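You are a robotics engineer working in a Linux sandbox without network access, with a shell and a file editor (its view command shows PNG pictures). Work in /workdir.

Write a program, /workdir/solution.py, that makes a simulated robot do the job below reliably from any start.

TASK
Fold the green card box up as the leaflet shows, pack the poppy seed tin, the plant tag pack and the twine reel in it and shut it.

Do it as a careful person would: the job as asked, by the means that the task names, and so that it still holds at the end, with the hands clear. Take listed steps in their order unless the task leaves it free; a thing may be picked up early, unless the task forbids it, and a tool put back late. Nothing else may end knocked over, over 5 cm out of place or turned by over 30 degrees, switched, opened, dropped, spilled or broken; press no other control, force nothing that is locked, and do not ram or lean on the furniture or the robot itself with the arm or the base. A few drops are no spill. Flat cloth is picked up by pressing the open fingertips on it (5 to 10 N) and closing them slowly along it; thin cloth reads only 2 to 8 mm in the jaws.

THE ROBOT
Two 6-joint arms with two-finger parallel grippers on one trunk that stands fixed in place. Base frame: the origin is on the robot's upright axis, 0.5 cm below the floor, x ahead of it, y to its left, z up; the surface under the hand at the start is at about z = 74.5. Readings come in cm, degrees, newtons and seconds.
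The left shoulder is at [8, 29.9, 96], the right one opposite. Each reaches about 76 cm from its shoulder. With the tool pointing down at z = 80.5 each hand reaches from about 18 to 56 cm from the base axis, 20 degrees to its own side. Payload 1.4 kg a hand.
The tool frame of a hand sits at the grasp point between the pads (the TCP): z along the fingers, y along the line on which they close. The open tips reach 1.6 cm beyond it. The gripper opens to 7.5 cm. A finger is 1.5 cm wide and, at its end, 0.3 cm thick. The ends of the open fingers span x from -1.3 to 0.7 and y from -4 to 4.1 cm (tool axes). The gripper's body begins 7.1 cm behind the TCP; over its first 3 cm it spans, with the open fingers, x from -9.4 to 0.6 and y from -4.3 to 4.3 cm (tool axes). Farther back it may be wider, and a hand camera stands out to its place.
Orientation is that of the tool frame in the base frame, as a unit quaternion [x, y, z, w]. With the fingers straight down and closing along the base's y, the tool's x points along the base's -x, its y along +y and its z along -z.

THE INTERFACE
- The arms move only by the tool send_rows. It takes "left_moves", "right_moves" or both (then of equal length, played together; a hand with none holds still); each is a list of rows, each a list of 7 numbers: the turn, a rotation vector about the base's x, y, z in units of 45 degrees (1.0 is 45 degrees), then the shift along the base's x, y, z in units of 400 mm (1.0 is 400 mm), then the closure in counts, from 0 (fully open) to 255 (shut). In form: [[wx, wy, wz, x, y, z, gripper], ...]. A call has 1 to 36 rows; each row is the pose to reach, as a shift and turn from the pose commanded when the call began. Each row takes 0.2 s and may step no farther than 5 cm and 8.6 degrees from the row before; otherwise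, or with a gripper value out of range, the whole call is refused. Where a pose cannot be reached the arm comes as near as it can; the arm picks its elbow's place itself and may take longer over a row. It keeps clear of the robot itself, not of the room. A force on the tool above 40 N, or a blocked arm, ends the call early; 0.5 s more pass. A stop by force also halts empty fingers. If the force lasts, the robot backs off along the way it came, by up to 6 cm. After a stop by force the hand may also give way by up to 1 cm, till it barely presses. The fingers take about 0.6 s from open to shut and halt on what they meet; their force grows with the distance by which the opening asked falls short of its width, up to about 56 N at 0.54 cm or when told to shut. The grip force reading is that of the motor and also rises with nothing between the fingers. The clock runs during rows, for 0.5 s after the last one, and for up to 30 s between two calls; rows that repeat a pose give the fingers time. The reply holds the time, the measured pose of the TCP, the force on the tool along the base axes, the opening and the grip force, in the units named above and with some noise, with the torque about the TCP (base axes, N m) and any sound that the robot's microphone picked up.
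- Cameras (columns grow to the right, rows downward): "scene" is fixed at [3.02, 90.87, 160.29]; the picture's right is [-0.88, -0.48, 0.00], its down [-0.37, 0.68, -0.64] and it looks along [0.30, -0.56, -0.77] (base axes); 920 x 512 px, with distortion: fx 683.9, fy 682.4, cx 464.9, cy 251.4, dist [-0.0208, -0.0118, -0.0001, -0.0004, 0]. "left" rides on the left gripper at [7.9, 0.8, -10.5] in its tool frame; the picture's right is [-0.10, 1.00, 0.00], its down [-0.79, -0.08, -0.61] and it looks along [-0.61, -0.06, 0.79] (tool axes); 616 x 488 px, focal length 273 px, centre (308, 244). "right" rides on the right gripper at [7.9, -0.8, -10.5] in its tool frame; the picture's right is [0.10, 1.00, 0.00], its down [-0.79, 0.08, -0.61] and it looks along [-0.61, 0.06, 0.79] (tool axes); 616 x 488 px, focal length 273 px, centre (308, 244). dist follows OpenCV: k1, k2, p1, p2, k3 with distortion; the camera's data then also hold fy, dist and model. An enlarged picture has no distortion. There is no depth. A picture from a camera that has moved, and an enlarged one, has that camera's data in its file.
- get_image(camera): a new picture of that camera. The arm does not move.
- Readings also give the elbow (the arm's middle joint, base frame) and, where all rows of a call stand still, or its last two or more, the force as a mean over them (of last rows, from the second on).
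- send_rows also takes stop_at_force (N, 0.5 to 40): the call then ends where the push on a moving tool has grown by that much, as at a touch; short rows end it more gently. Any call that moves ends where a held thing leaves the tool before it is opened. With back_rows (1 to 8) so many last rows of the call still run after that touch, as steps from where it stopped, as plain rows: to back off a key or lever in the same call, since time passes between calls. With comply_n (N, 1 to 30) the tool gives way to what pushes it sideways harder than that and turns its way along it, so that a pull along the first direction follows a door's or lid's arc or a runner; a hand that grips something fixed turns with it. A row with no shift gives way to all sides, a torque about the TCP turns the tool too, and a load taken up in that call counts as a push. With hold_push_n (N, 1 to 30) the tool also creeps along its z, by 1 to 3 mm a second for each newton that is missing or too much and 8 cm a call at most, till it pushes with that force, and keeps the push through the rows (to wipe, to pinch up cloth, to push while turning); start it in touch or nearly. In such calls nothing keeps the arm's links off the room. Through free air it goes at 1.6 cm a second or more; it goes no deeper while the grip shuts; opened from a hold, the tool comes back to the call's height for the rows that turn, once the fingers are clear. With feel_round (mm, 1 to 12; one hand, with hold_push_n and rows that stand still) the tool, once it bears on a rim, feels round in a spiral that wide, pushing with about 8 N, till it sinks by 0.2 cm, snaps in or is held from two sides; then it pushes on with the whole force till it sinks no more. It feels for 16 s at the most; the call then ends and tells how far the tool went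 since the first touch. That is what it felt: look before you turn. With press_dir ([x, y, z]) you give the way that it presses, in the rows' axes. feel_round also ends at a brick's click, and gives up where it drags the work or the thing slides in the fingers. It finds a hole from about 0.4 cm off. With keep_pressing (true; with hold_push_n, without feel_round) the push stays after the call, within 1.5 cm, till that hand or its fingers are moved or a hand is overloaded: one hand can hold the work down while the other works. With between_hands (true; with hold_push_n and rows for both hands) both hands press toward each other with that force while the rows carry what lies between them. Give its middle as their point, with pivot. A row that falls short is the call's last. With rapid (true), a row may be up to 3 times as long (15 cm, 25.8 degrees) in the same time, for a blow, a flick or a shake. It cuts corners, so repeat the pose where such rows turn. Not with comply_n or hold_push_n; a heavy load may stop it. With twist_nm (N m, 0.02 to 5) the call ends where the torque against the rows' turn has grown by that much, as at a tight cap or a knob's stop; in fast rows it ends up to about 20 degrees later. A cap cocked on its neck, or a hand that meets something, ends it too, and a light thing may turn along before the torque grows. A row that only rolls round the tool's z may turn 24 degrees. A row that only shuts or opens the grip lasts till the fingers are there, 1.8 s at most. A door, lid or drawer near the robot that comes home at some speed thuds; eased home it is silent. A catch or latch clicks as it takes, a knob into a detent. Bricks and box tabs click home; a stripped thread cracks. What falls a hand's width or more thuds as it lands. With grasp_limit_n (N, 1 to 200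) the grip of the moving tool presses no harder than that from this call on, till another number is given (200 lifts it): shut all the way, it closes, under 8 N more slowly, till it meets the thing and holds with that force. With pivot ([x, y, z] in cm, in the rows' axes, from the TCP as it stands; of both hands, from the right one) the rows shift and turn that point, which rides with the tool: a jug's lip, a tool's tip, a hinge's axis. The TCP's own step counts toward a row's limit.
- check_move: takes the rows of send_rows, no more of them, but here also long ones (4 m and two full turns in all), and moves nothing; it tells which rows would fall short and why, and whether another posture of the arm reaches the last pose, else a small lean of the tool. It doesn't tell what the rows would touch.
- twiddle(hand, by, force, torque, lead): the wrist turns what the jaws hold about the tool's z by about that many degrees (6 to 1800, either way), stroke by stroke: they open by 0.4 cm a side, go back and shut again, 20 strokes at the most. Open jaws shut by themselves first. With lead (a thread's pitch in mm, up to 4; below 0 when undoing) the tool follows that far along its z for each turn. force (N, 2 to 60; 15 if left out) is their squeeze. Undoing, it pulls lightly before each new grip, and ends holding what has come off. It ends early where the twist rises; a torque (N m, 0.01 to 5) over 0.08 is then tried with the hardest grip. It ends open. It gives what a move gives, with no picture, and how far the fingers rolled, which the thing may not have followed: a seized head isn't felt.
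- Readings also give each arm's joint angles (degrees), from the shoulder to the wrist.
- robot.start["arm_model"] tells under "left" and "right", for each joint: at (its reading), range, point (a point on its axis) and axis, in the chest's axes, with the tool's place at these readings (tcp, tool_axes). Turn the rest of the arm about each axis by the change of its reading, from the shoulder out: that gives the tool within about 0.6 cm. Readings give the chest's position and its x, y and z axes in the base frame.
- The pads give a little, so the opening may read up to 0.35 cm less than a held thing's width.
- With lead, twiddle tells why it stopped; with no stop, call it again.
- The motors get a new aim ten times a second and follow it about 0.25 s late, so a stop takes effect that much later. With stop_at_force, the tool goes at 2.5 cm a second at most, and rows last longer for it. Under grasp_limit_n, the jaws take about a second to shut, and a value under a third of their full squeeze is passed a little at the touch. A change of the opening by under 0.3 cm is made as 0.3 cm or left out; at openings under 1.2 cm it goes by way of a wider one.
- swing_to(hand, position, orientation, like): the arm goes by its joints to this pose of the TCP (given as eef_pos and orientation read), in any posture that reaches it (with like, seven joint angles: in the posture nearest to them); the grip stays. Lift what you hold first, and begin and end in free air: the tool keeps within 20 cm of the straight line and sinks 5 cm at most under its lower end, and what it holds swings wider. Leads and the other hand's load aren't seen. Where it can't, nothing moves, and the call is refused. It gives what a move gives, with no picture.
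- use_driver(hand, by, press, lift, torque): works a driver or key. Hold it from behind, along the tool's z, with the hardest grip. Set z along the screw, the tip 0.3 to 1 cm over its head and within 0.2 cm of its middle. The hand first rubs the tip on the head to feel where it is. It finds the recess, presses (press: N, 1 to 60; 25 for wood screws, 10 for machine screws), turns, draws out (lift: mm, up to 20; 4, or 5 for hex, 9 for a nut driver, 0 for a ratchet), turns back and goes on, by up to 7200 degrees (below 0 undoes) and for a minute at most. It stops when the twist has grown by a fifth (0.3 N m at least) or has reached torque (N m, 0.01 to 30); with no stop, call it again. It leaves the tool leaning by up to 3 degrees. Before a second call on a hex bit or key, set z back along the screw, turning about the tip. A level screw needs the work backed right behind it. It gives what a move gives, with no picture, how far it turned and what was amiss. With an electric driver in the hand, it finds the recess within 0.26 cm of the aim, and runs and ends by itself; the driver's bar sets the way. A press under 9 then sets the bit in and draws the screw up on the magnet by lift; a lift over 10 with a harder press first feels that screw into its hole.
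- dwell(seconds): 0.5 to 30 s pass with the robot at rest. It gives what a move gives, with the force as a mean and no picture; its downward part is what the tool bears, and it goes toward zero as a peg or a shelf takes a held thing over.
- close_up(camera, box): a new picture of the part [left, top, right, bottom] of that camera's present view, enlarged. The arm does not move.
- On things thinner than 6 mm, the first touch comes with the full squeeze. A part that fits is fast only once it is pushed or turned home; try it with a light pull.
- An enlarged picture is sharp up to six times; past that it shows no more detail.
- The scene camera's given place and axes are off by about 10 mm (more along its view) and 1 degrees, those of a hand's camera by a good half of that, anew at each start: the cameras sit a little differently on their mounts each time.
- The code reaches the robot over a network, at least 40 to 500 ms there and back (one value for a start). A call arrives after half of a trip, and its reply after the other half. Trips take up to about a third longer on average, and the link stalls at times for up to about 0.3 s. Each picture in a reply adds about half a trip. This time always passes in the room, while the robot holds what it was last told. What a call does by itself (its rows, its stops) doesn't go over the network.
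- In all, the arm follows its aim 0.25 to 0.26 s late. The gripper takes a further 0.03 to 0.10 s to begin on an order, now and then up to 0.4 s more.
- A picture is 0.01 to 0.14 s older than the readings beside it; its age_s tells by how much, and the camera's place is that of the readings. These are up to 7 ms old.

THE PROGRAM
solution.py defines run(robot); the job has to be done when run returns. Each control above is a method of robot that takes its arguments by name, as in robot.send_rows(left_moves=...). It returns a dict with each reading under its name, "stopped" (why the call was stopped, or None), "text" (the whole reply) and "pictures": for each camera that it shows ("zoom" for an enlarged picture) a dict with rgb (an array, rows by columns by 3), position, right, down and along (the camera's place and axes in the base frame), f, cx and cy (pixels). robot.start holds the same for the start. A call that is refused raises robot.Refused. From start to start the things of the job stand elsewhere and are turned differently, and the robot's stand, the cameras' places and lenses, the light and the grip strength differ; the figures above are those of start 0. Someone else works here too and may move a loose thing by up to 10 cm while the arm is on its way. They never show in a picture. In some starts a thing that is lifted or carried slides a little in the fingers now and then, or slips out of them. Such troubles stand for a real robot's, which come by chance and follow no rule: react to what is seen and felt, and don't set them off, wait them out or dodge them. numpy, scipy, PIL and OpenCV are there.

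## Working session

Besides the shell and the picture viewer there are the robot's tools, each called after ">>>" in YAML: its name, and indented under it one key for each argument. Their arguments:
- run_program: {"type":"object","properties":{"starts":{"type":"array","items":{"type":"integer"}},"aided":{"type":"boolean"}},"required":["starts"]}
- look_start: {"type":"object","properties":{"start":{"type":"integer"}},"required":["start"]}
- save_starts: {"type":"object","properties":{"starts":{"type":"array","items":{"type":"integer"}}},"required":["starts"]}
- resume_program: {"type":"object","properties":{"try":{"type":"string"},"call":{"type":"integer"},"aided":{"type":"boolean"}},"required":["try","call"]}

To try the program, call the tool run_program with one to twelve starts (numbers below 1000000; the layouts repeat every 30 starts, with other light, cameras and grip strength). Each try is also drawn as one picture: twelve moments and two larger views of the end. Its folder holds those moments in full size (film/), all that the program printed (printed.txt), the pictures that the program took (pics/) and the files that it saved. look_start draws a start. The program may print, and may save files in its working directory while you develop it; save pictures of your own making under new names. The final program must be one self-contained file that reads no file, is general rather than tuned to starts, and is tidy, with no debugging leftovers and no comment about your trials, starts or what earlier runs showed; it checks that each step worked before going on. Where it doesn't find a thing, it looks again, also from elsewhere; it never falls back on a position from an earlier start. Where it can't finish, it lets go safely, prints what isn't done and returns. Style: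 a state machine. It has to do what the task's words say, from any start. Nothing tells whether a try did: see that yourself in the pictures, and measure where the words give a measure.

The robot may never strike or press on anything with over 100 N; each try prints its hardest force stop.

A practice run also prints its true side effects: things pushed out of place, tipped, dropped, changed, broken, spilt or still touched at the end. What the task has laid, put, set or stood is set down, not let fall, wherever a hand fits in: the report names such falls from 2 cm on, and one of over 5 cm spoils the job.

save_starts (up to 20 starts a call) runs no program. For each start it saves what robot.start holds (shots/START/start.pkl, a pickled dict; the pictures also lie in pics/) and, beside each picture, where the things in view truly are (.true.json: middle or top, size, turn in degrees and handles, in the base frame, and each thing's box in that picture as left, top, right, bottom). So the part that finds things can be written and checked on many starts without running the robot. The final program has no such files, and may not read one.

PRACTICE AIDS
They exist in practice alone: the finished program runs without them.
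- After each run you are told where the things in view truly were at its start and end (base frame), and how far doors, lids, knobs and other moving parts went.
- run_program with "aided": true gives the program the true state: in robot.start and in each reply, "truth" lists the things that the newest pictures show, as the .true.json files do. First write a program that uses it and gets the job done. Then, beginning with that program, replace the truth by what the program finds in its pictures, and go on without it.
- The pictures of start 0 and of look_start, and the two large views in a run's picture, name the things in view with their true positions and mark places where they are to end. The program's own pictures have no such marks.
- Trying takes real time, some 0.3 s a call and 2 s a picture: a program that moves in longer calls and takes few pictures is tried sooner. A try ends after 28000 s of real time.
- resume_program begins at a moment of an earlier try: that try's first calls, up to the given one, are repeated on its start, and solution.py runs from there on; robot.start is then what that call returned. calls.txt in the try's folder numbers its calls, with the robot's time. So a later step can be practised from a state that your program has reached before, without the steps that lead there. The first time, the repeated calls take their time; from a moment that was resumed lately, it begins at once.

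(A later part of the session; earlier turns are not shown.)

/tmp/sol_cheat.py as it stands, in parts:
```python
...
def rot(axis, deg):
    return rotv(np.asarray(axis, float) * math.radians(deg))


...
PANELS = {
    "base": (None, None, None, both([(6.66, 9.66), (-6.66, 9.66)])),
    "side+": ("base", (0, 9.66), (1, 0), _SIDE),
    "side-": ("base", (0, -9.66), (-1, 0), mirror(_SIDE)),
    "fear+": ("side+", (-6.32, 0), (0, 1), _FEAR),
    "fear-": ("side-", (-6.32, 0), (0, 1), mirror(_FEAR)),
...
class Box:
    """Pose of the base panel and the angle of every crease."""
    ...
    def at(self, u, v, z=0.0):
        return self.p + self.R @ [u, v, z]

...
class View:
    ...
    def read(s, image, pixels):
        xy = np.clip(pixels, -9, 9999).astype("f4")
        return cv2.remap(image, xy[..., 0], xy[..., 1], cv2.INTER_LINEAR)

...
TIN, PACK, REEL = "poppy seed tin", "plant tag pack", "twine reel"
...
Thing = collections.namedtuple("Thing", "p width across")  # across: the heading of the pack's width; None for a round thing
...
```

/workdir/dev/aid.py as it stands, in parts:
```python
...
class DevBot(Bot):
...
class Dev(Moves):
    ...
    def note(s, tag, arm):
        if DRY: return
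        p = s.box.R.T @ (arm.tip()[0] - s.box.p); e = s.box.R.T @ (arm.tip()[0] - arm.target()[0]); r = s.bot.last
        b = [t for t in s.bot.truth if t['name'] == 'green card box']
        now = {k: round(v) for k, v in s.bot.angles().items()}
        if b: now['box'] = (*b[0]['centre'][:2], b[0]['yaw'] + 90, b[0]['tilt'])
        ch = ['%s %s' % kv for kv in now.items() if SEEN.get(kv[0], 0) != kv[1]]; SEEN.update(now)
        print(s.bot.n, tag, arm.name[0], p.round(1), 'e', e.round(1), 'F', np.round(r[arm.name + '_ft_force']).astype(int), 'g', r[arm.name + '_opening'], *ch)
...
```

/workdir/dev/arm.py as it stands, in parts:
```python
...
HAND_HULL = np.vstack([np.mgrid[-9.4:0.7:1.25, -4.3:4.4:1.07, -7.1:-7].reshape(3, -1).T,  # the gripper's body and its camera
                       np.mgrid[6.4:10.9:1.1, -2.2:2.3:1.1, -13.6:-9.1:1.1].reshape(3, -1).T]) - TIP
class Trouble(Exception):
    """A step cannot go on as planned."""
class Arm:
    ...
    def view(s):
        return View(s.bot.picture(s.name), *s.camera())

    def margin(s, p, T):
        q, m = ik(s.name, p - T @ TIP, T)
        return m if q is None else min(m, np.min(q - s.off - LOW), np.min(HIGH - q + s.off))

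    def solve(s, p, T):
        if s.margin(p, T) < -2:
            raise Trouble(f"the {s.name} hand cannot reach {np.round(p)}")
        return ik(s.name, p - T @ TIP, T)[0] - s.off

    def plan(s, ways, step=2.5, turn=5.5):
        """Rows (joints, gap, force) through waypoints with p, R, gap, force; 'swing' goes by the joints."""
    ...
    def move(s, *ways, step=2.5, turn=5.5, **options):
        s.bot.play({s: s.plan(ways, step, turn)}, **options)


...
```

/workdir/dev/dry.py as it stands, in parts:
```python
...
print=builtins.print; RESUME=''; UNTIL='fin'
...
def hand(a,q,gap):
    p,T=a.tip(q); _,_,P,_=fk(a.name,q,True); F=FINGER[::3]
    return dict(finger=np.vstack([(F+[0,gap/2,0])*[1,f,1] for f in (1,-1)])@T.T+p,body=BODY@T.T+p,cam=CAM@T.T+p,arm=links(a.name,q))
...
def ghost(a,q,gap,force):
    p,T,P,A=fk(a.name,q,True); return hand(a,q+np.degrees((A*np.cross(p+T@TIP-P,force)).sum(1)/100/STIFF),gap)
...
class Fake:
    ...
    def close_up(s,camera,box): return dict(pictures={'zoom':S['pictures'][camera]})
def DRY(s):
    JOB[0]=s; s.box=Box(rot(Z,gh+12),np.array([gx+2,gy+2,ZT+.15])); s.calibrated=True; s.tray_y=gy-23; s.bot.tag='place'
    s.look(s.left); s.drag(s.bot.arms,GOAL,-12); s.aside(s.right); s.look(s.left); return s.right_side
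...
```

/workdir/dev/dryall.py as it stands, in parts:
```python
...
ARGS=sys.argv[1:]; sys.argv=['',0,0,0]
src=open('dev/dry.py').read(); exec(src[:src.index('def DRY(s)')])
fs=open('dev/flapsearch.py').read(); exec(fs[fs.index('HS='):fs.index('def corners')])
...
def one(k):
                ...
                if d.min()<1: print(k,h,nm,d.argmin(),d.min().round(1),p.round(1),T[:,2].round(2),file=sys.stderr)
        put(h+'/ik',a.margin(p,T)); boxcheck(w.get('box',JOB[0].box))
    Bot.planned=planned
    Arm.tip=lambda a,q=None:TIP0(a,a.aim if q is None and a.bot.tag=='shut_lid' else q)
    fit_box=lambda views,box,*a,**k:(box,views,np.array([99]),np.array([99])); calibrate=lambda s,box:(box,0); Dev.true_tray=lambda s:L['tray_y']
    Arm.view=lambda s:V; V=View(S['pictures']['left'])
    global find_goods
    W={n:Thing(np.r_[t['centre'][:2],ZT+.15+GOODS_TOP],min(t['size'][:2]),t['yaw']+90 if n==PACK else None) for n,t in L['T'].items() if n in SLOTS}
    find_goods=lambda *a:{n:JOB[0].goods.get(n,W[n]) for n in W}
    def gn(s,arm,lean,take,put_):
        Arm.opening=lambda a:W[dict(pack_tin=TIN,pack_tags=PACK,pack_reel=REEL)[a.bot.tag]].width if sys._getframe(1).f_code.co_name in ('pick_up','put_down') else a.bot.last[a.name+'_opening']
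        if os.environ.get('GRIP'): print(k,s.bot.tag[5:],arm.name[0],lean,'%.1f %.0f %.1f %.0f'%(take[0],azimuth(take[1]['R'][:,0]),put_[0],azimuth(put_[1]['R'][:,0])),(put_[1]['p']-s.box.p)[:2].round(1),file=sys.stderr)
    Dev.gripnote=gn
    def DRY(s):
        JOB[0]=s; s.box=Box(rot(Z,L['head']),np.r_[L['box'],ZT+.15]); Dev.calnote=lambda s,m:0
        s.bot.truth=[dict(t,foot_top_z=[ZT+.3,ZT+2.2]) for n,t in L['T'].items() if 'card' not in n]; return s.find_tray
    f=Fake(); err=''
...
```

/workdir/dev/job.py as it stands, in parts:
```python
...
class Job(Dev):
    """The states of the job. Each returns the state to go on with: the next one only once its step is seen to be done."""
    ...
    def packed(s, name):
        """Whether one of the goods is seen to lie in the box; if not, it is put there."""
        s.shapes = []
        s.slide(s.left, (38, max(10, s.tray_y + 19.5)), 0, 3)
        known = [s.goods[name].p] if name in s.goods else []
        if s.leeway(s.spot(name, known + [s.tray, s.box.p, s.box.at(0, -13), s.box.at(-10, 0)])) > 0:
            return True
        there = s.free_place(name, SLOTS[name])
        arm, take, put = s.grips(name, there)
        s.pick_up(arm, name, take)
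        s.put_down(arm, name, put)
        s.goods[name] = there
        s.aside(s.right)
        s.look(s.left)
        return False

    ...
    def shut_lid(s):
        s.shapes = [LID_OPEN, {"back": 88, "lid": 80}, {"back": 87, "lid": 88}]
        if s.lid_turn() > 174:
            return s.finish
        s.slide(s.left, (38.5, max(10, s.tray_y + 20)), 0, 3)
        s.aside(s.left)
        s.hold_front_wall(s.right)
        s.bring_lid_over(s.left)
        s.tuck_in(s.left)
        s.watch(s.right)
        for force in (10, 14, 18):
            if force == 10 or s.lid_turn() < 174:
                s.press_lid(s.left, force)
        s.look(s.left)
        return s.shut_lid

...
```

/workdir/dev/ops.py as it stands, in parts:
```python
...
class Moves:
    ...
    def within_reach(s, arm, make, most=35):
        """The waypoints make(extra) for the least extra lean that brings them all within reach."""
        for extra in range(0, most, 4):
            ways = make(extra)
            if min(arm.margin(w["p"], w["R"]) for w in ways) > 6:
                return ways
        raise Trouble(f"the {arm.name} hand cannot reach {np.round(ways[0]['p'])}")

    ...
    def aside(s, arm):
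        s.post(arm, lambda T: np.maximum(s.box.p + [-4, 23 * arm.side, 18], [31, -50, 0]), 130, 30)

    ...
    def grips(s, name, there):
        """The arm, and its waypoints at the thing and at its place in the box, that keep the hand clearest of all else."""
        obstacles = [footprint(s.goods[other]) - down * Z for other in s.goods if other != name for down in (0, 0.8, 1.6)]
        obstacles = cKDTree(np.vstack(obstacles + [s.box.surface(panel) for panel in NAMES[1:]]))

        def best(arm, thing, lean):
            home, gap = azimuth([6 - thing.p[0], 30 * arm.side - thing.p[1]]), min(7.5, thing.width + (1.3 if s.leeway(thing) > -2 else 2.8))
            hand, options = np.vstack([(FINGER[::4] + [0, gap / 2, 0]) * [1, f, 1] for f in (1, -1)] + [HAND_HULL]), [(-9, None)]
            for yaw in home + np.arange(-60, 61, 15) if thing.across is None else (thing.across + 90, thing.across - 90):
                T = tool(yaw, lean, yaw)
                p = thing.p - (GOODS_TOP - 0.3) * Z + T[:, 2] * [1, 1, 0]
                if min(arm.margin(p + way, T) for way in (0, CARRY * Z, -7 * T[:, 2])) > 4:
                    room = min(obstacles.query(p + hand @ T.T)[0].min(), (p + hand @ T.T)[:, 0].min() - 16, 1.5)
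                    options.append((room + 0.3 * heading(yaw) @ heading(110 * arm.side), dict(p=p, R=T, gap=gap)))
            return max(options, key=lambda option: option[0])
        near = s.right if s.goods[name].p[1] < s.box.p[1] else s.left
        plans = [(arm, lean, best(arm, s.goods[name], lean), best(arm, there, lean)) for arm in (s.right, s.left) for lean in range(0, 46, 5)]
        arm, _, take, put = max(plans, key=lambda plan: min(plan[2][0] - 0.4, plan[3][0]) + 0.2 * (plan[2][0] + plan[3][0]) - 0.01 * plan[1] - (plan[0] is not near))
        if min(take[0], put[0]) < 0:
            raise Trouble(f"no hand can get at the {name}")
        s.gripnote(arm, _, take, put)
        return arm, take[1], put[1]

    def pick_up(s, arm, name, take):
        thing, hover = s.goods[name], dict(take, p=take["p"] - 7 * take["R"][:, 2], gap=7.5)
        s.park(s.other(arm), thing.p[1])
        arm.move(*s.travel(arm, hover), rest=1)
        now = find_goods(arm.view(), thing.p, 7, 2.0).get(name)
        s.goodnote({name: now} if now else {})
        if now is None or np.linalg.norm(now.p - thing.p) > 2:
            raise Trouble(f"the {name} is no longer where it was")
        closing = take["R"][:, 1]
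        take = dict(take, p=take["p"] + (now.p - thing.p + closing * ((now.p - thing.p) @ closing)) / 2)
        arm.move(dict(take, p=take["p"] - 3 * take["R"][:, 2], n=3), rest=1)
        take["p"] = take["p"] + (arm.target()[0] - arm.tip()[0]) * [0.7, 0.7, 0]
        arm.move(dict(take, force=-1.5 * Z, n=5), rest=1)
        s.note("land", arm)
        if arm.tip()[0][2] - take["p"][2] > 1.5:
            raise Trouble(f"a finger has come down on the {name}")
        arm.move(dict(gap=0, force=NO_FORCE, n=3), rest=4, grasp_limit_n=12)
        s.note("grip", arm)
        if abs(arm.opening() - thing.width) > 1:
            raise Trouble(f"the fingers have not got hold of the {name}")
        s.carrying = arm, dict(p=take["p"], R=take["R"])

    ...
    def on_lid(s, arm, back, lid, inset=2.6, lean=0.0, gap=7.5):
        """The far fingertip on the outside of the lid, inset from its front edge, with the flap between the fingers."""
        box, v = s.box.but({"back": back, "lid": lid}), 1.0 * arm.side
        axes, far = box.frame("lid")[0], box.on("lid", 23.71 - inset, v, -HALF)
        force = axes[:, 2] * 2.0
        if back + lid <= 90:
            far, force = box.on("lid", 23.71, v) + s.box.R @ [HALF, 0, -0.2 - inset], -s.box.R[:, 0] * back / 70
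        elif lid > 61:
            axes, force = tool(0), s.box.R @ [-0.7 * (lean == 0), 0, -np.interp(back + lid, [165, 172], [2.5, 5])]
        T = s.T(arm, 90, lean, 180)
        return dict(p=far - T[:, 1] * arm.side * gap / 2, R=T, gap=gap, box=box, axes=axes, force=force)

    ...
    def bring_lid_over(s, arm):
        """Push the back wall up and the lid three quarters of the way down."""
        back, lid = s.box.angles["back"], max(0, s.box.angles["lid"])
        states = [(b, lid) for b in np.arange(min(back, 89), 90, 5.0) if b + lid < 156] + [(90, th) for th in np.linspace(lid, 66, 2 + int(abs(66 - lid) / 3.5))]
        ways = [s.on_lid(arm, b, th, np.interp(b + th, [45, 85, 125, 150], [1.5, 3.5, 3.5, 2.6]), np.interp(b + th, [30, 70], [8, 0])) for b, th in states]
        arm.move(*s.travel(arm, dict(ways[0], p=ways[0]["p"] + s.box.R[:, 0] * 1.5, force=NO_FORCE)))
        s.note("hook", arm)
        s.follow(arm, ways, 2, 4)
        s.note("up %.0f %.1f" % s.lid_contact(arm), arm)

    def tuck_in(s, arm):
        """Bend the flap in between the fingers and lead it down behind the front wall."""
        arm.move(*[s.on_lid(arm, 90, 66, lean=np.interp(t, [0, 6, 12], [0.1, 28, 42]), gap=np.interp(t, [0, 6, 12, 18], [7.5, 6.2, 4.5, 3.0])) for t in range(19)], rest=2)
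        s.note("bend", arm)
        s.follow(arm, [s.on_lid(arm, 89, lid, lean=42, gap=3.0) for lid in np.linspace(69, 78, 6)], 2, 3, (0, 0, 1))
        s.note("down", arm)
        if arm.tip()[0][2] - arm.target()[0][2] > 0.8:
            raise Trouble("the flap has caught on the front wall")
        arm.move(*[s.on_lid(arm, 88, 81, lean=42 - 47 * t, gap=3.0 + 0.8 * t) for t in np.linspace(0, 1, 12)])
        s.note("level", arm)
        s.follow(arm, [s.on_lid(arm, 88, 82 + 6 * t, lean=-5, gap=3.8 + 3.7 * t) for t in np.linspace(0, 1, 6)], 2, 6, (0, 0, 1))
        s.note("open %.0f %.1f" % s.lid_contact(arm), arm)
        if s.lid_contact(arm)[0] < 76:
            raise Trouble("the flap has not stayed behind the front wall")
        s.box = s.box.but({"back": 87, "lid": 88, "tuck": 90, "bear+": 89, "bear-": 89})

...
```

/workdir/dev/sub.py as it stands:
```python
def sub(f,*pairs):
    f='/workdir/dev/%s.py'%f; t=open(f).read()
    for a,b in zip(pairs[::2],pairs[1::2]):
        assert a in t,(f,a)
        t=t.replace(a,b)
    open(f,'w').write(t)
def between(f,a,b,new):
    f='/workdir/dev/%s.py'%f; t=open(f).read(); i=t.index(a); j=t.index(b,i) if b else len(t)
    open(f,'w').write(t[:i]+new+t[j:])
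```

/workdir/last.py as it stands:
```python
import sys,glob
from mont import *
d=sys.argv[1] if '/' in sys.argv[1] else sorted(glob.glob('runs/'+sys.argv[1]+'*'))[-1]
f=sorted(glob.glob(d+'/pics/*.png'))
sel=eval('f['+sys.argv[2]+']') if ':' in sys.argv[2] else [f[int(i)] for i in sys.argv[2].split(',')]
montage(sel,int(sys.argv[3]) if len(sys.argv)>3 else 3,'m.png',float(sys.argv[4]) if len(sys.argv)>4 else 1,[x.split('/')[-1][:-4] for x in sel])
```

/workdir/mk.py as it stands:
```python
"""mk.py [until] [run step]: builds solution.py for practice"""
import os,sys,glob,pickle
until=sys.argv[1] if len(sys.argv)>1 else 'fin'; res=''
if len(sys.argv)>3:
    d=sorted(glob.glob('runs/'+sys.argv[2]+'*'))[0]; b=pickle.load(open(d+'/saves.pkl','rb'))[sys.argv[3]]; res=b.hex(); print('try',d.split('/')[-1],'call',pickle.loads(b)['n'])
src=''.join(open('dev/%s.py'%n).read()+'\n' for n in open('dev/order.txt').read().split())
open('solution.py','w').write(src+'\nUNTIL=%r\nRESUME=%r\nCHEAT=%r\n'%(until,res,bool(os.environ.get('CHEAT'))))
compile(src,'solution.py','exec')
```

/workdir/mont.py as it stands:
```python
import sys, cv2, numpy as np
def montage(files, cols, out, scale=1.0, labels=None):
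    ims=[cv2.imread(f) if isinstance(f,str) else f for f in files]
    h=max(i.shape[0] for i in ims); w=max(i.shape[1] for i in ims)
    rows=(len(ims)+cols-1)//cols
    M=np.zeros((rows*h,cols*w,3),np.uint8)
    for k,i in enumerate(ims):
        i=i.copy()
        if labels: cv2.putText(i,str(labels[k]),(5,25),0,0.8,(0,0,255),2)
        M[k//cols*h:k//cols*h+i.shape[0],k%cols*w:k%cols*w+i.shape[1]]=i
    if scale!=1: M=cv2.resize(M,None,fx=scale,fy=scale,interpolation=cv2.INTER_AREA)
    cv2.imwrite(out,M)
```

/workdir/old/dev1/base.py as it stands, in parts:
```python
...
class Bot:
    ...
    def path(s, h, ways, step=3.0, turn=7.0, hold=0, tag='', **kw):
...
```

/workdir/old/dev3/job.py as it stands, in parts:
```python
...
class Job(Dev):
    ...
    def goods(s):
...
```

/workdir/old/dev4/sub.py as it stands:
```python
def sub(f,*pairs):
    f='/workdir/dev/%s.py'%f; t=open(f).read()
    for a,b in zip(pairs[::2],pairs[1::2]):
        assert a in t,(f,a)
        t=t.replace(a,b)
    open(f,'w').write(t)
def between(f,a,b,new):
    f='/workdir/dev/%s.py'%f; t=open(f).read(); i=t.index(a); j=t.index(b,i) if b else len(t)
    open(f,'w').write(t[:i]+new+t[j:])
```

```bash
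cd /workdir; cat > /tmp/t.py <<'EOF'
import sys; sys.argv=['',0,0,0]
src=open('dev/dry.py').read(); exec(src[:src.index('def DRY(s)')])
sys.path.insert(0,'dev'); from layouts import LAY
print({n:t['centre'] for n,t in LAY[19]['T'].items() if 'card' not in n})
s=Job(DevBot(Fake())); JOB[0]=s
base={**dict.fromkeys(PANELS,90.),'base':0,'tuck':78,'wing+':94,'wing-':92}
for x,y,h in ((38.5,10,0),(38.5,14,0),(37,14,0),(38.5,18,0),(38.5,14,-10),(37,14,-15),(36,14,-20)):
  s.box=Box(rot(Z,h),np.array([x,y,ZT+.15]),base); out=[]
  for side in (0,15):
    for lean in range(0,30,2):
        w=s.on_lid(s.left,31,0,1.5,lean); T=rot(s.box.R[:,0],-side)@w['R']
        if s.left.margin(w['p']+s.box.R[:,0]*1.5,T)>3 and s.left.margin(w['p']+s.box.R[:,0]*0.7+5.5*Z,T)>1: out.append(lean); break
  T=s.T(s.right,180,55,100); p=s.box.at(-6.4,-8.2,5.1); mr=s.right.margin(p,T)
  q=s.right.solve(p,T); H=hand(s.right,q,0); G=ghost(s.right,q,0,-15*Z); tH=cKDTree(np.vstack(list(H.values()))); tG=cKDTree(np.vstack(list(G.values())))
  pl=lambda P:np.maximum(P[:,0]-14,np.maximum(P[:,2]-91,80-P[:,2])).min()
  o=[]
  for b,l,le,g in ((90,66,0,7.5),(90,66,42,4.5),(89,78,42,3),(88,81,15,3.5),(88,88,-5,7.5)):
        w=s.on_lid(s.left,b,l,2.6,le,g); ql=s.left.solve(w['p'],w['R']); L=np.vstack(list(hand(s.left,ql,w['gap']).values()))
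        o.append('m%.0f %.1f/%.1f pl%.1f'%(s.left.margin(w['p'],w['R']),tH.query(L)[0].min(),tG.query(L)[0].min(),pl(L)))
  print(x,y,h,out,'mr%.0f pl%.1f'%(mr,pl(tH.data)),' | '.join(o))
EOF
python3 /tmp/t.py
```

```text
{'plant tag pack': [31.1, -2.6, 75.9], 'twine reel': [39.6, -1.8, 76.0], 'moisture meter': [20.1, -56.2, 91.7], 'seedling tray': [47.3, -58.2, 94.3]}
38.5 10 0 [14, 8] mr34 pl5.8 m25 4.8/10.3 pl12.3 | m35 3.9/7.3 pl3.8 | m35 3.4/7.1 pl3.8 | m29 3.9/8.3 pl9.9 | m25 3.8/8.7 pl12.2
38.5 14 0 [10, 6] mr32 pl5.8 m27 4.8/10.4 pl12.3 | m28 3.9/8.1 pl3.5 | m28 3.4/7.8 pl3.5 | m31 3.9/9.3 pl9.6 | m27 3.8/9.7 pl12.2
37 14 0 [6, 2] mr33 pl4.3 m28 4.8/10.3 pl10.8 | m27 3.9/8.2 pl2.3 | m26 3.4/7.9 pl2.2 | m32 3.9/9.3 pl8.2 | m28 3.8/9.7 pl10.7
38.5 18 0 [6, 4] mr30 pl5.8 m29 4.8/10.4 pl12.2 | m21 3.9/9.0 pl3.2 | m20 3.4/8.7 pl3.3 | m33 3.9/10.4 pl9.3 | m29 3.8/10.2 pl12.2
38.5 14 -10 [10, 8] mr34 pl2.9 m28 4.8/10.2 pl11.1 | m21 3.9/9.9 pl3.1 | m21 3.4/9.6 pl3.1 | m33 3.9/10.1 pl9.0 | m28 3.8/10.0 pl11.0
37 14 -15 [8, 6] mr34 pl0.2 m29 4.8/10.0 pl9.1 | m16 3.9/10.4 pl1.8 | m15 3.4/10.4 pl1.6 | m34 3.9/9.9 pl7.4 | m29 3.8/9.8 pl9.1
36 14 -20 [6, 4] mr31 pl-1.9 m30 4.8/9.9 pl7.8 | m12 3.9/10.3 pl0.9 | m11 3.4/10.2 pl1.0 | m35 3.9/9.8 pl6.5 | m30 3.8/9.7 pl7.7
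```

```bash
cd /workdir; cat > /tmp/e.py <<'EOF'
from sub import *
sub('ops', '''        T = s.T(arm, 90, lean, 180)
        return dict(p=far''', '''        T = rot(s.box.R[:, 0], np.interp(back + lid, [40, 80], [-15, 0]) * arm.side) @ s.T(arm, 90, lean, 180)
        return dict(p=far''', 'np.interp(b + th, [30, 70], [8, 0])', 'np.interp(b + th, [30, 70], [7, 0])')
sub('job', '(38.5, max(10, s.tray_y + 20)), 0, 3)\n        s.aside(s.left)', '(39, max(16.5, s.tray_y + 20)), 0, 1.5)\n        s.aside(s.left)')
sub('ops', '- (plan[0] is not near))', '- 1.5 * (plan[0] is not near))')
sub('dryall', "    find_goods=lambda", "    if TIN not in W: W[TIN]=Thing(2*W[PACK].p-W[REEL].p,5.,None)\n    find_goods=lambda")
EOF
cd dev; PYTHONPATH=. python3 /tmp/e.py; cd ..; CHEAT=1 python3 mk.py fin; time OMP_NUM_THREADS=1 GRIP=1 python3 dev/dryall.py 2>&1 | awk '/^[0-9]+ (tin|tags|reel)/{if ($3=="l" || $5<1.0 || $7<0.8) print; next} {print}' | head -70
```

```text
4 tin r 45 1.8 -104 0.5 -153 [3.2 4.7]
5 tin r 45 1.8 -112 0.5 -153 [3.2 4.7]
7 tin r 45 1.8 -113 0.5 -93 [2.6 5.1]
8 tin r 45 1.8 -112 0.5 -153 [3.2 4.7]
13 tin r 45 1.8 -109 0.5 -94 [2.6 5.1]
19 tin r 45 1.8 -92 0.5 -93 [2.6 5.1]
find_tray box/leaf 3:0.4
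place_blank l/leaf 20:-1.0 | r/tray 19:1.1,9:1.2,20:1.3,6:1.3+3 | r/plate 5:0.5,3:0.9 | box/leaf 3:0.6 | box/tray 13:0.1
left_side l/leaf 20:0.8
left_front_ear box/tray 7:0.5,5:0.5,8:0.6
right_front_ear box/tray 7:0.5,5:0.5,8:0.6
front_crease box/tray 7:0.5,5:0.5,8:0.6
front_wall box/tray 7:0.5,5:0.5,8:0.6
left_back_ear box/tray 7:0.5,5:0.5,8:0.6,23:0.6 | l/leaf 2:0.7
left_wing l/leaf 2:0.8
right_wing l/plate 4:1.3,5:1.3,8:1.3,19:1.3+26
pack_tin r/tray 4:-2.1,8:-2.1,28:-2.1,2:-2.1+26 | r/plate 19:1.2
pack_tags r/tray 10:-2.1,16:-2.1,25:-2.1,0:-2.0+26
pack_reel r/tray 1:-2.1,11:-2.1,23:-2.1,25:-2.1+26
shut_lid l/leaf 2:-3.5,20:0.3,28:0.9 | box/leaf 28:-1.3,2:0.2
real	1m17.877s
user	2m25.858s
sys	0m0.198s
```

```bash
cd /workdir; cat > /tmp/e.py <<'EOF'
from sub import *
sub('job', '(39, max(16.5, s.tray_y + 20)), 0, 1.5)', '(38, max(11.5, s.tray_y + 20)), 0, 1.5)', '(38, max(10, s.tray_y + 19.5)), 0, 3)', '(np.interp(s.tray_y, [-9, -4], [38, 33]), max(11, s.tray_y + 19.5)), 0, 3)')
sub('ops', '''        ways = [s.on_lid(arm, b, th, np.interp(b + th, [45, 85, 125, 150], [1.5, 3.5, 3.5, 2.6]), np.interp(b + th, [30, 70], [7, 0])) for b, th in states]
''', '''        insets = np.interp(np.sum(states, 1), [45, 85, 125, 150], [1.5, 3.5, 3.5, 2.6])
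        ways = s.within_reach(arm, lambda extra: [s.on_lid(arm, b, th, inset, np.interp(b + th, [30, 70], [extra / 2, 0])) for (b, th), inset in zip(states, insets)])
''')
EOF
cd dev; PYTHONPATH=. python3 /tmp/e.py; cd ..; CHEAT=1 python3 mk.py fin; time OMP_NUM_THREADS=1 GRIP=1 python3 dev/dryall.py 2>&1 | awk '/^[0-9]+ (tin|tags|reel)/{if ($3=="l" || $4>25 || $5<1.0 || $7<0.8) print; next} /^(pack|shut|[0-9])/{print}' | head -70
```

```text
0 tin r 45 1.8 -100 1.6 179 [3.3 4.4]
4 tin r 45 1.8 -104 1.1 -164 [3.3 4.6]
5 tin r 45 1.8 -112 1.2 -164 [3.3 4.6]
5 reel r 30 1.8 -136 1.7 -169 [ 3.1 -4.1]
2 tin r 30 1.8 -90 1.6 -172 [3.1 4.5]
3 tin r 30 1.8 -107 1.7 -169 [3.1 4.5]
7 tin r 45 1.8 -113 1.2 -165 [3.3 4.6]
7 reel r 30 1.8 -121 1.6 176 [ 3.1 -4.2]
8 tin r 45 1.8 -112 1.2 -164 [3.3 4.6]
12 tin r 30 1.8 -113 1.6 -172 [3.1 4.5]
8 reel r 30 1.8 -121 1.7 -169 [ 3.1 -4.1]
13 tin r 45 1.8 -109 1.2 -165 [3.3 4.6]
10 tin r 30 1.8 -105 1.6 -172 [3.1 4.5]
14 tin r 30 1.8 -109 1.6 -172 [3.1 4.5]
11 tin r 30 1.8 -117 1.6 -172 [3.1 4.5]
16 tin r 30 1.8 -108 1.7 -168 [3.1 4.5]
17 tin r 45 1.8 -109 1.6 179 [3.3 4.4]
21 tin r 30 1.8 -111 1.6 -172 [3.1 4.5]
18 tin r 30 1.8 -113 1.6 -172 [3.1 4.5]
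22 tin r 30 1.8 -101 1.6 -172 [3.1 4.5]
19 tin r 45 1.8 -92 1.2 -164 [3.3 4.6]
24 tin r 30 1.8 -112 1.6 -172 [3.1 4.5]
28 tin r 30 1.8 -111 1.6 -172 [3.1 4.5]
29 tin r 30 1.8 -115 1.6 -172 [3.1 4.5]
25 tin r 45 1.8 -99 1.6 179 [3.3 4.4]
26 tin r 30 1.8 -106 1.6 -172 [3.1 4.5]
27 tin r 30 1.8 -116 1.6 -172 [3.1 4.5]
pack_tin r/tray 4:-2.1,20:-2.1,23:-2.1,1:-2.1+26 | r/plate 19:1.2
pack_tags r/tray 4:-2.1,12:-2.1,13:-2.1,16:-2.1+26
pack_reel r/tray 1:-2.1,11:-2.1,3:-2.1,13:-2.1+26
shut_lid l/leaf 2:0.7 | l/ik 1:0.4,20:0.5,17:0.7,25:1.1
real	1m19.676s
user	2m28.161s
sys	0m0.166s
```

```bash
cd /workdir; grep -h -A3 GRIP runs/08[14]*/notes.txt | grep -E "GRIP|land" | cut -c1-75 | paste - - | cut -c1-150; cat > /tmp/e.py <<'EOF'
from sub import *
sub('job', '(np.interp(s.tray_y, [-9, -4], [38, 33]), max(11, s.tray_y + 19.5)), 0, 3)', '(35, max(10, s.tray_y + 19.5)), 0, 3)')
sub('ops', '''- 1.5 * (plan[0] is not near))''', '''+ 0.1 * min(0, 5 + plan[0].side * s.goods[name].p[1]))''',
'''        near = s.right if s.goods[name].p[1] < s.box.p[1] else s.left
''', '',
'''                    room = min(obstacles.query(p + hand @ T.T)[0].min(), (p + hand @ T.T)[:, 0].min() - 16, 1.5)
''', '''                    x, _, z = (p + HAND_HULL @ T.T).min(0)
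                    room = min(obstacles.query(p + hand @ T.T)[0].min(), x - 16, z - s.box.p[2] - 2, 1.5)
''', '''take["p"][2] > 1.5:''', '''take["p"][2] > 1.8:''')
EOF
cd dev; PYTHONPATH=. python3 /tmp/e.py; cd ..; CHEAT=1 python3 mk.py fin; time OMP_NUM_THREADS=1 GRIP=1 python3 dev/dryall.py 2>&1 | awk '/^[0-9]+ (tin|tags|reel)/{if ($3=="l" || $4>25 || $5<1.0 || $7<0.8) print; next} /^(pack|shut|[0-9])/{print}' | head -70
```

```text
GRIP left 10 1.8 yaw 106 1.5 yaw -158 [2.8 4.5 0.3]	586 land l [ -8.9 -19.4   1. ] e [-0.3  0.3  0.7] F [-2  5  4] g 7.45 box (
GRIP right 10 1.8 yaw -90 1.5 yaw -90 [-2.3  0.2  0.3]	621 land r [  0.6 -19.7   0.4] e [-0.3 -0.4  0.1] F [ 0 -1  3] g 6.26
GRIP right 10 1.8 yaw -108 1.4 yaw 167 [ 2.8 -4.2  0.3]	656 land r [  9.6 -19.7   0.4] e [-0.2 -0.3  0.1] F [-2 -1  5] g 6.8 box (3
GRIP left 10 1.8 yaw 116 1.5 yaw -162 [2.8 4.5 0.3]	576 land l [ -3.4 -20.9   1. ] e [-0.4 -0.1  0.7] F [-4  4  6] g 7.2 box (3
GRIP left 5 1.8 yaw 95 1.3 yaw 90 [-2.3 -1.5  0.3]	611 land l [  5.6 -19.8   1. ] e [-0.2 -0.2  0.7] F [-2  0  4] g 6.32
GRIP left 20 1.8 yaw 131 1.7 yaw 155 [ 2.9 -4.3  0.3]	646 land l [ 14.7 -19.9   1.2] e [-0.3 -0.5  0.9] F [-7  5  4] g 6.89 box (
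GRIP left 10 1.8 yaw 97 1.5 yaw -159 [2.8 4.5 0.3]	GRIP right 10 1.8 yaw -90 1.3 yaw -90 [-2.3  0.2  0.3]
614 land r [ -6.4 -24.8   0.3] e [-0.3 -0.6  0. ] F [ 0 -1  6] g 6.28 side+	GRIP right 15 1.8 yaw -112 1.5 yaw 165 [ 3.6 -4.3  0.3]
649 land r [  2.8 -25.    0.3] e [-0.3 -0.6  0. ] F [ 0 -1  6] g 7.02 box (	GRIP left 10 1.8 yaw 104 1.5 yaw -157 [2.8 4.5 0.3]
571 land l [-11.6 -20.    1.1] e [-0.1 -0.1  0.8] F [-2  6  9] g 7.2 back 3	GRIP left 0 1.8 yaw 95 1.3 yaw 90 [-2.3 -0.   0.3]
606 land l [ -2.3 -19.7   0.9] e [-0.5 -0.1  0.6] F [-6  6  5] g 6.28 side+	GRIP right 15 1.8 yaw -105 1.5 yaw 167 [ 3.6 -4.3  0.3]
641 land r [  6.4 -19.9   0.3] e [-0.  -0.5  0. ] F [-4 -3  4] g 7.18 box (	GRIP left 20 1.8 yaw 115 1.6 yaw -174 [2.9 4.4 0.3]
552 land l [ -8.3 -30.5   1.3] e [-0.2 -0.7  1. ] F [-2  5  6] g 7.5 back 3	GRIP left 10 1.8 yaw 109 1.5 yaw -156 [2.8 4.5 0.3]
625 land l [ -6.9 -19.2   0.9] e [-0.4  0.2  0.6] F [-4  6  7] g 7.22 box (	GRIP left 10 1.8 yaw 90 1.2 yaw 90 [-2.3 -0.2  0.3]
660 land l [  2.6 -19.5   0.9] e [-0.1  0.4  0.6] F [-5  6  5] g 6.29 box (	GRIP right 15 1.8 yaw -109 1.5 yaw 168 [ 2.9 -4.3  0.3]
695 land r [ 12.4 -20.8   0.4] e [ 0.1 -0.7  0.1] F [-3 -3  5] g 7.22 back 	GRIP left 10 1.8 yaw 106 1.5 yaw -165 [2.8 4.4 0.3]
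616 land l [  3.9 -20.3   1.7] e [-0.3 -0.1  1.4] F [-5  6  7] g 7.5 box (3	
0 tin l 10 1.8 103 1.5 -169 [2.8 4.4]
4 tin l 10 1.8 116 1.5 -161 [2.8 4.5]
0 tags l 0 1.8 101 1.6 90 [-2.3 -0.7]
4 tags l 0 1.8 98 1.5 90 [-2.3  0. ]
0 reel l 10 1.8 106 1.7 149 [ 2.7 -4.3]
4 reel l 20 1.8 130 1.8 140 [ 2.9 -4.4]
5 tin l 10 1.8 108 1.5 -162 [2.8 4.5]
5 reel r 30 1.8 -136 1.6 -170 [ 3.1 -4.1]
3 tin l 0 1.8 110 1.4 99 [2.6 4.4]
7 tin l 10 1.8 107 1.5 -164 [2.8 4.4]
7 reel r 30 1.8 -121 1.6 -171 [ 3.1 -4.1]
8 tin l 10 1.8 108 1.5 -163 [2.8 4.5]
8 reel r 30 1.8 -121 1.6 -170 [ 3.1 -4.1]
13 tin l 10 1.8 115 1.5 -164 [2.8 4.4]
13 tags l 10 1.8 101 1.5 90 [-2.3 -1.6]
16 tin l 0 1.8 112 1.4 99 [2.6 4.4]
17 tin l 10 1.8 112 1.5 -168 [2.8 4.4]
17 tags l 10 1.8 100 1.6 90 [-2.3 -0.9]
19 tin l 10 1.8 101 1.5 -163 [2.8 4.4]
19 tags l 0 1.8 99 1.7 90 [-2.3 -0.7]
19 reel l 5 1.8 107 1.5 153 [ 2.7 -4.2]
25 tin l 0 1.8 104 1.4 103 [2.6 4.4]
25 tags l 0 1.8 99 1.6 90 [-2.3  0. ]
25 reel l 10 1.8 106 1.7 150 [ 2.7 -4.3]
pack_tin r/tray 23:-2.1,1:-2.1,20:-2.1,6:-2.1+15 | l/tray 8:-2.1,16:-2.1,3:-2.0,7:-2.0+7
pack_tags l/tray 4:-2.1,25:-2.1,0:-2.0,19:-2.0+2 | r/tray 23:-2.1,24:-2.1,5:-2.1,8:-2.1+20
pack_reel l/tray 0:-2.0,4:-2.0,19:-2.0,25:-2.0 | r/tray 1:-2.1,16:-2.1,13:-2.1,17:-2.1+22
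shut_lid l/leaf 2:0.2 | l/ik 1:0.4,17:0.7,25:1.1 | box/leaf 28:0.3
real	1m13.774s
user	2m17.752s
sys	0m0.159s
```

```bash
cd /workdir; python3 mk.py recover 084_start20 shut_lid
```

```text
try 084_start20 call 662
```

>>> resume_program:
  try: "084_start20"
  call: 662
  aided: true

```text
start 20: the program ran to its end; ended at 970 s after 94 calls; force stops 1, the hardest at 40 N; side effects: swap box roll is still touched; swap box lid is still touched; picture: runs/085_start20/film.png
truly, at the start (base frame, cm): green card box middle [42.8, 18.6, 73.5], turned -98.0 degrees; poppy seed tin middle [27.1, -8.0, 74.7], turned -91.0 degrees; green card box inside top [43.0, 18.6, 73.7], turned -98.0 degrees; plant tag pack middle [35.6, -8.2, 74.6], turned -87.0 degrees; twine reel middle [44.1, -8.4, 74.8], turned -91.0 degrees; goods tray middle [35.6, -8.2, 74.0], turned -91.0 degrees; green card box inner wall middle [28.6, 20.6, 73.5], turned to 0.0 degrees (shut 90.0, open 0.0); green card box wall top middle [31.2, 20.2, 73.5], turned to -0.0 degrees (shut 90.0, open 0.0); green card box front wall middle [33.9, 19.9, 73.5], turned to -0.0 degrees (shut 90.0, open 0.0); green card box right front ear middle [32.0, 8.0, 73.5], turned to -0.0 degrees (shut 90.0, open 0.0); green card box right side middle [41.2, 6.7, 73.5], turned to 0.0 degrees (shut 90.0, open 0.0); green card box left front ear middle [35.3, 31.8, 73.5], turned to -0.0 degrees (shut 90.0, open 0.0); green card box right back ear middle [50.1, 5.5, 73.5], turned to 0.0 degrees (shut 90.0, open 0.0); green card box left side middle [44.5, 30.5, 73.5], turned to 0.0 degrees (shut 90.0, open 0.0); green card box back wall middle [51.8, 17.4, 73.5], turned to -0.0 degrees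 (shut 90.0, open 0.0); green card box right lid wing middle [59.0, 5.4, 73.5], turned to 0.0 degrees (shut 90.0, open 0.0)
truly, at the end (base frame, cm): green card box middle [38.7, 11.6, 74.4], turned -92.0 degrees; poppy seed tin middle [41.3, 15.6, 75.9], turned 9.0 degrees; green card box inside top [38.8, 11.6, 74.6], turned -92.0 degrees; plant tag pack middle [36.5, 11.6, 75.1], turned -93.0 degrees; twine reel middle [42.2, 6.6, 76.1], turned 179.0 degrees; green card box lid flap middle [38.9, 11.6, 89.0], turned to 62.0 degrees (shut 90.0, open 0.0); green card box lid middle [44.3, 11.4, 84.2], turned to 69.3 degrees (shut 90.0, open 0.0); green card box right side middle [38.1, 1.9, 76.7], turned to 89.4 degrees (shut 90.0, open 0.0); green card box wall top middle [31.8, 11.8, 78.2], turned to 92.3 degrees (shut 90.0, open 0.0); green card box left lid wing middle [43.0, 20.6, 83.5], turned to 91.8 degrees (shut 90.0, open 0.0); green card box inner wall middle [32.4, 11.8, 75.9], turned to 86.9 degrees (shut 90.0, open 0.0); green card box front wall middle [31.7, 11.8, 75.8], turned to 89.4 degrees (shut 90.0, open 0.0); green card box right lid wing middle [42.5, 2.1, 83.5], turned to 83.4 degrees (shut 90.0, open 0.0); green card box left back ear middle [44.9, 18.4, 77.6], turned to 89.1 degrees (shut 90.0, open 0.0); green card box back wall middle [46.6, 11.4, 77.3], turned to 48.3 degrees (shut 90.0, open 0.0); green card box right back ear middle [44.5, 4.4, 77.6], turned to 89.0 degrees (shut 90.0, open 0.0)
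truly, parts that move: green card box inner wall turns from 90 (shut) to 0 (open) degrees: 0 at the start, 0 to 109.6 on the way, 86.9 at the end; green card box wall top turns from 90 (shut) to 0 (open) degrees: -0 at the start, -0 to 98.2 on the way, 92.3 at the end; green card box front wall turns from 90 (shut) to 0 (open) degrees: -0 at the start, -0 to 90.6 on the way, 89.4 at the end; green card box right front ear turns from 90 (shut) to 0 (open) degrees: -0 at the start, -9.3 to 114.3 on the way, 89.6 at the end; green card box right side turns from 90 (shut) to 0 (open) degrees: 0 at the start, 0 to 138.9 on the way, 89.4 at the end; green card box left front ear turns from 90 (shut) to 0 (open) degrees: -0 at the start, -10.4 to 133.5 on the way, 89.6 at the end; green card box right back ear turns from 90 (shut) to 0 (open) degrees: 0 at the start, -9.2 to 159.6 on the way, 89 at the end; green card box left side turns from 90 (shut) to 0 (open) degrees: 0 at the start, 0 to 139.5 on the way, 89.9 at the end
END {'recover': 1} recover
```

```bash
cd /workdir; d=$(ls runs | tail -1); echo $d; cut -c1-200 runs/$d/notes.txt | head -30
```

```text
085_start20
== shut_lid 1 662 t 850.6
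668 hold r [-6.5 -8.1  4.7] e [-0.2 -0.1 -0.4] F [-2 -4 18] g 0.0 inner 87 top 92 front 89 fear- 90 side- 90 fear+ 90 bear- 85 side+ 89 back 34 wing- 92 bear+ 91 wing+ 94 lid -1 tuck 78 box (38.8, 11.
670 hook l [18.4  0.9  7.5] e [-0.2 -0.  -0.5] F [-3  1  0] g 7.51 back 33
686 up 62 3.6 l [-4.8  1.1  8.6] e [ 1.2  0.1 -0.2] F [ 2 -1  1] g 7.51 bear- 90 side+ 90 back 91 lid 62 box (38.7, 11.4, -1.0, 0)
688 bend l [-4.6  1.4  7.1] e [-1.3  0.4 -0.7] F [-6  1  3] g 3.06 front 90 wing- 94 lid 77 tuck 75 box (39.5, 11.1, -4.0, 0)
694 down l [-4.2  1.3  6.7] e [-0.4  0.3  0.7] F [-11   0  20] g 2.92 front 91 wing- 95 lid 80 tuck 70 box (40.1, 10.8, -7.0, 0)
696 level l [-4.   1.1  7.2] e [0.6 0.1 0.3] F [-2  2  8] g 3.83 front 89 wing- 101 lid 82 tuck 64
698 open 76 3.4 l [-5.8  0.9  7. ] e [ 0.8 -0.1  1.2] F [ 0 -1 13] g 7.47 wing- 105 lid 83 tuck 61
703 LOOK 0 0.51 [39.5 11.5] -7 err [0.4 0.1] -2.2 top 76/92 inner 96/87 back 91/91 lid 83/84 tuck 89/47
705 home l [-7.   0.8  4.6] e [-0.2 -0.2 -0.2] F [-3  0 14] g 7.45 wing- 91 wing+ 93 lid 96 tuck -63 box (40.2, 10.8, -7.0, 0)
707 out l [-6.9  1.   6.6] e [-0.4 -0.  -1. ] F [-1  0 -2] g 7.49 lid 87 tuck -8
708 LOOK 1 0.55 [39.7 12.2] -7 err [0.7 0.8] -2.3 top 76/92 inner 96/87 back 77/91 lid 93/87 tuck 86/-8
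710 home l [-7.1  0.7  4.5] e [-0.2 -0.3 -0.3] F [-3 -2 19] g 7.45 wing- 90 wing+ 92 lid 96 tuck -68 box (40.2, 10.9, -7.0, 0)
712 out l [-6.8  1.   6.6] e [-0.3  0.  -1. ] F [ 0 -1 -2] g 7.49 lid 87 tuck -12
713 LOOK 2 0.55 [39.8 12.3] -7 err [0.6 0.8] -1.9 top 76/92 inner 96/87 back 78/91 lid 93/87 tuck 85/-12
715 home l [-7.   0.7  4.5] e [-0.2 -0.3 -0.4] F [-4 -1 23] g 7.43 lid 96 tuck -68
717 out l [-6.8  1.   6.7] e [-0.3  0.  -0.9] F [ 0  0 -1] g 7.49 lid 86 tuck -13
718 LOOK 3 0.56 [39.8 12.3] -6 err [0.7 0.8] -1.6 top 76/92 inner 96/87 back 76/91 lid 95/86 tuck 86/-13
724 LOOK 4 0.71 [39.5 11.4] -6 err [ 0.4 -0.2] -1.3 top 75/92 inner 97/87 back 51/91 lid 57/57 tuck 87/-11
== shut_lid 2 724 t 926.3
728 pinch l [  1.3 -10.    2.8] e [ 1.3 -0.4  0.2] F [1 0 4] g 0.22 bear- 89 back 3 wing- 89 bear+ 89 lid 72 tuck -11 box (40.0, 11.1, -6.0, 2)
738 LOOK 5 0.78 [38.3 11.8] -2 err [0.1 0.1] -0.3 top 74/92 inner 97/87 back 12/12 lid 54/54 tuck 88/62
744 hold r [-6.5 -8.3  4.6] e [-0.3 -0.3 -0.5] F [-2 -4 17] g 0.0 back 12 wing- 84 lid 54 tuck 62 box (39.0, 11.4, -3.0, 0)
746 hook l [15.3  0.9 10.3] e [ 1.2 -0.1  0.8] F [-4  3  2] g 7.51 back 0 lid 49 tuck 65
756 stuck l [-0.5  1.3 12.5] e [3.7 0.3 1.8] F [10  2  7] g 7.51 side- 89 back 48 wing- 83 lid 69 tuck 62 box (38.7, 11.6, -2.0, 8)
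FAIL shut_lid 756 Trouble('the card does not give way')
== recover 1 756 t 969.4
END {'recover': 1} recover
```

```bash
cd /workdir; cp dev/ops.py /tmp/ops_keep.py; cat > /tmp/e.py <<'EOF'
from sub import *
sub('ops', '''        arm.move(*[s.on_lid(arm, 90, 66, lean=np.interp(t, [0, 6, 12], [0.1, 28, 42]), gap=np.interp(t, [0, 6, 12, 18], [7.5, 6.2, 4.5, 3.0])) for t in range(19)], rest=2)
''', '''        ways = [s.on_lid(arm, 90, 66, lean=np.interp(t, [0, 6, 12], [0.1, 28, 42]), gap=np.interp(t, [0, 6, 12, 18], [7.5, 6.2, 4.5, 3.0])) for t in range(1, 19)]
        for i in range(0, 18, 3):
            arm.move(*ways[i:i + 3]); arm.view()
            s.note("t%d" % (i + 3), arm)
        raise Trouble("x")
''')
EOF
cd dev; PYTHONPATH=. python3 /tmp/e.py; cd ..; python3 mk.py recover 084_start20 shut_lid; cp /tmp/ops_keep.py dev/ops.py
```

```text
try 084_start20 call 662
```

>>> resume_program:
  try: "084_start20"
  call: 662
  aided: true

```text
start 20: the program ran to its end; ended at 885 s after 44 calls; force stops 0; side effects: swap box roll is still touched; swap box lid is still touched; swap box flap is still touched; picture: runs/086_start20/film.png
truly, at the start (base frame, cm): green card box middle [42.8, 18.6, 73.5], turned -98.0 degrees; poppy seed tin middle [27.1, -8.0, 74.7], turned -91.0 degrees; green card box inside top [43.0, 18.6, 73.7], turned -98.0 degrees; plant tag pack middle [35.6, -8.2, 74.6], turned -87.0 degrees; twine reel middle [44.1, -8.4, 74.8], turned -91.0 degrees; goods tray middle [35.6, -8.2, 74.0], turned -91.0 degrees; green card box inner wall middle [28.6, 20.6, 73.5], turned to 0.0 degrees (shut 90.0, open 0.0); green card box wall top middle [31.2, 20.2, 73.5], turned to -0.0 degrees (shut 90.0, open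 0.0); green card box front wall middle [33.9, 19.9, 73.5], turned to -0.0 degrees (shut 90.0, open 0.0); green card box right front ear middle [32.0, 8.0, 73.5], turned to -0.0 degrees (shut 90.0, open 0.0); green card box right side middle [41.2, 6.7, 73.5], turned to 0.0 degrees (shut 90.0, open 0.0); green card box left front ear middle [35.3, 31.8, 73.5], turned to -0.0 degrees (shut 90.0, open 0.0); green card box right back ear middle [50.1, 5.5, 73.5], turned to 0.0 degrees (shut 90.0, open 0.0); green card box left side middle [44.5, 30.5, 73.5], turned to 0.0 degrees (shut 90.0, open 0.0); green card box back wall middle [51.8, 17.4, 73.5], turned to -0.0 degrees (shut 90.0, open 0.0); green card box right lid wing middle [59.0, 5.4, 73.5], turned to 0.0 degrees (shut 90.0, open 0.0)
truly, at the end (base frame, cm): green card box middle [39.1, 11.3, 73.5], turned -92.0 degrees; plant tag pack middle [36.9, 11.4, 74.5], turned -93.0 degrees; twine reel middle [42.6, 6.5, 74.7], turned 179.0 degrees; green card box lid flap middle [34.1, 11.5, 79.7], turned to 98.2 degrees (shut 90.0, open 0.0); green card box wall top middle [32.8, 11.6, 78.2], turned to 92.3 degrees (shut 90.0, open 0.0); green card box inner wall middle [33.2, 11.5, 75.9], turned to 86.8 degrees (shut 90.0, open 0.0); green card box front wall middle [32.5, 11.6, 75.9], turned to 90.2 degrees (shut 90.0, open 0.0); green card box lid middle [40.2, 11.3, 79.9], turned to 78.1 degrees (shut 90.0, open 0.0); green card box right side middle [38.7, 1.6, 75.9], turned to 89.6 degrees (shut 90.0, open 0.0); green card box left lid wing middle [39.8, 20.4, 78.3], turned to 94.2 degrees (shut 90.0, open 0.0); green card box left side middle [39.5, 21.0, 75.9], turned to 89.6 degrees (shut 90.0, open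 0.0); goods tray middle [39.0, -8.1, 74.0], turned -91.0 degrees; green card box back wall middle [46.0, 11.0, 75.9], turned to 85.7 degrees (shut 90.0, open 0.0)
truly, parts that move: green card box inner wall turns from 90 (shut) to 0 (open) degrees: 0 at the start, 0 to 86.9 on the way, 86.8 at the end; green card box wall top turns from 90 (shut) to 0 (open) degrees: -0 at the start, -0 to 92.3 on the way, 92.3 at the end; green card box front wall turns from 90 (shut) to 0 (open) degrees: -0 at the start, -0 to 90.6 on the way, 90.2 at the end; green card box right front ear turns from 90 (shut) to 0 (open) degrees: -0 at the start, -0 to 90.1 on the way, 89.7 at the end; green card box right side turns from 90 (shut) to 0 (open) degrees: 0 at the start, 0 to 89.6 on the way, 89.6 at the end; green card box left front ear turns from 90 (shut) to 0 (open) degrees: -0 at the start, -0 to -0 on the way, -0 at the end; green card box right back ear turns from 90 (shut) to 0 (open) degrees: 0 at the start, 0 to 90.4 on the way, 89.3 at the end; green card box left side turns from 90 (shut) to 0 (open) degrees: 0 at the start, 0 to 89.6 on the way, 89.6 at the end
END {'recover': 1} recover
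```

```bash
cd /workdir; d=$(ls runs | tail -1); echo $d; cut -c1-200 runs/$d/notes.txt | tail -n +4 | head -30; python3 last.py $d -6: 3 0.7
```

```text
086_start20
686 up 65 3.1 l [-5.4  1.1  8.5] e [ 0.5  0.1 -0.3] F [1 0 3] g 7.51 bear- 90 side+ 90 back 90 lid 66 box (38.7, 11.4, 0.0, 0)
689 t3 l [-5.9  1.1  7.4] e [-0.4  0.1 -0.6] F [ 2 -2  2] g 6.84 lid 71
692 t6 l [-5.5  1.1  6.7] e [-0.6  0.1 -0.7] F [ 2 -2  1] g 6.16 wing- 93 lid 72
695 t9 l [-5.2  1.2  6.2] e [-0.8  0.2 -1. ] F [-1  2  3] g 5.36 wing- 95 lid 74
698 t12 l [-4.8  1.3  6.5] e [-0.9  0.3 -0.8] F [-4  0  9] g 4.7 front 91 wing- 97 lid 72 tuck 83 box (39.1, 11.3, -2.0, 0)
TEXT 700 ['stopped in row 3 (left hand): left']
703 t15 l [-3.9  1.   7.2] e [-0.3  0.  -0.3] F [ 0 -1 -1] g 3.69 front 90 bear- 89 wing- 92 lid 75 tuck 96
706 t18 l [-3.9  1.   7.2] e [-0.6  0.  -0.6] F [-2 -2 -1] g 2.84 lid 78 tuck 98
FAIL shut_lid 706 Trouble('x')
== recover 1 706 t 885.2
END {'recover': 1} recover
```

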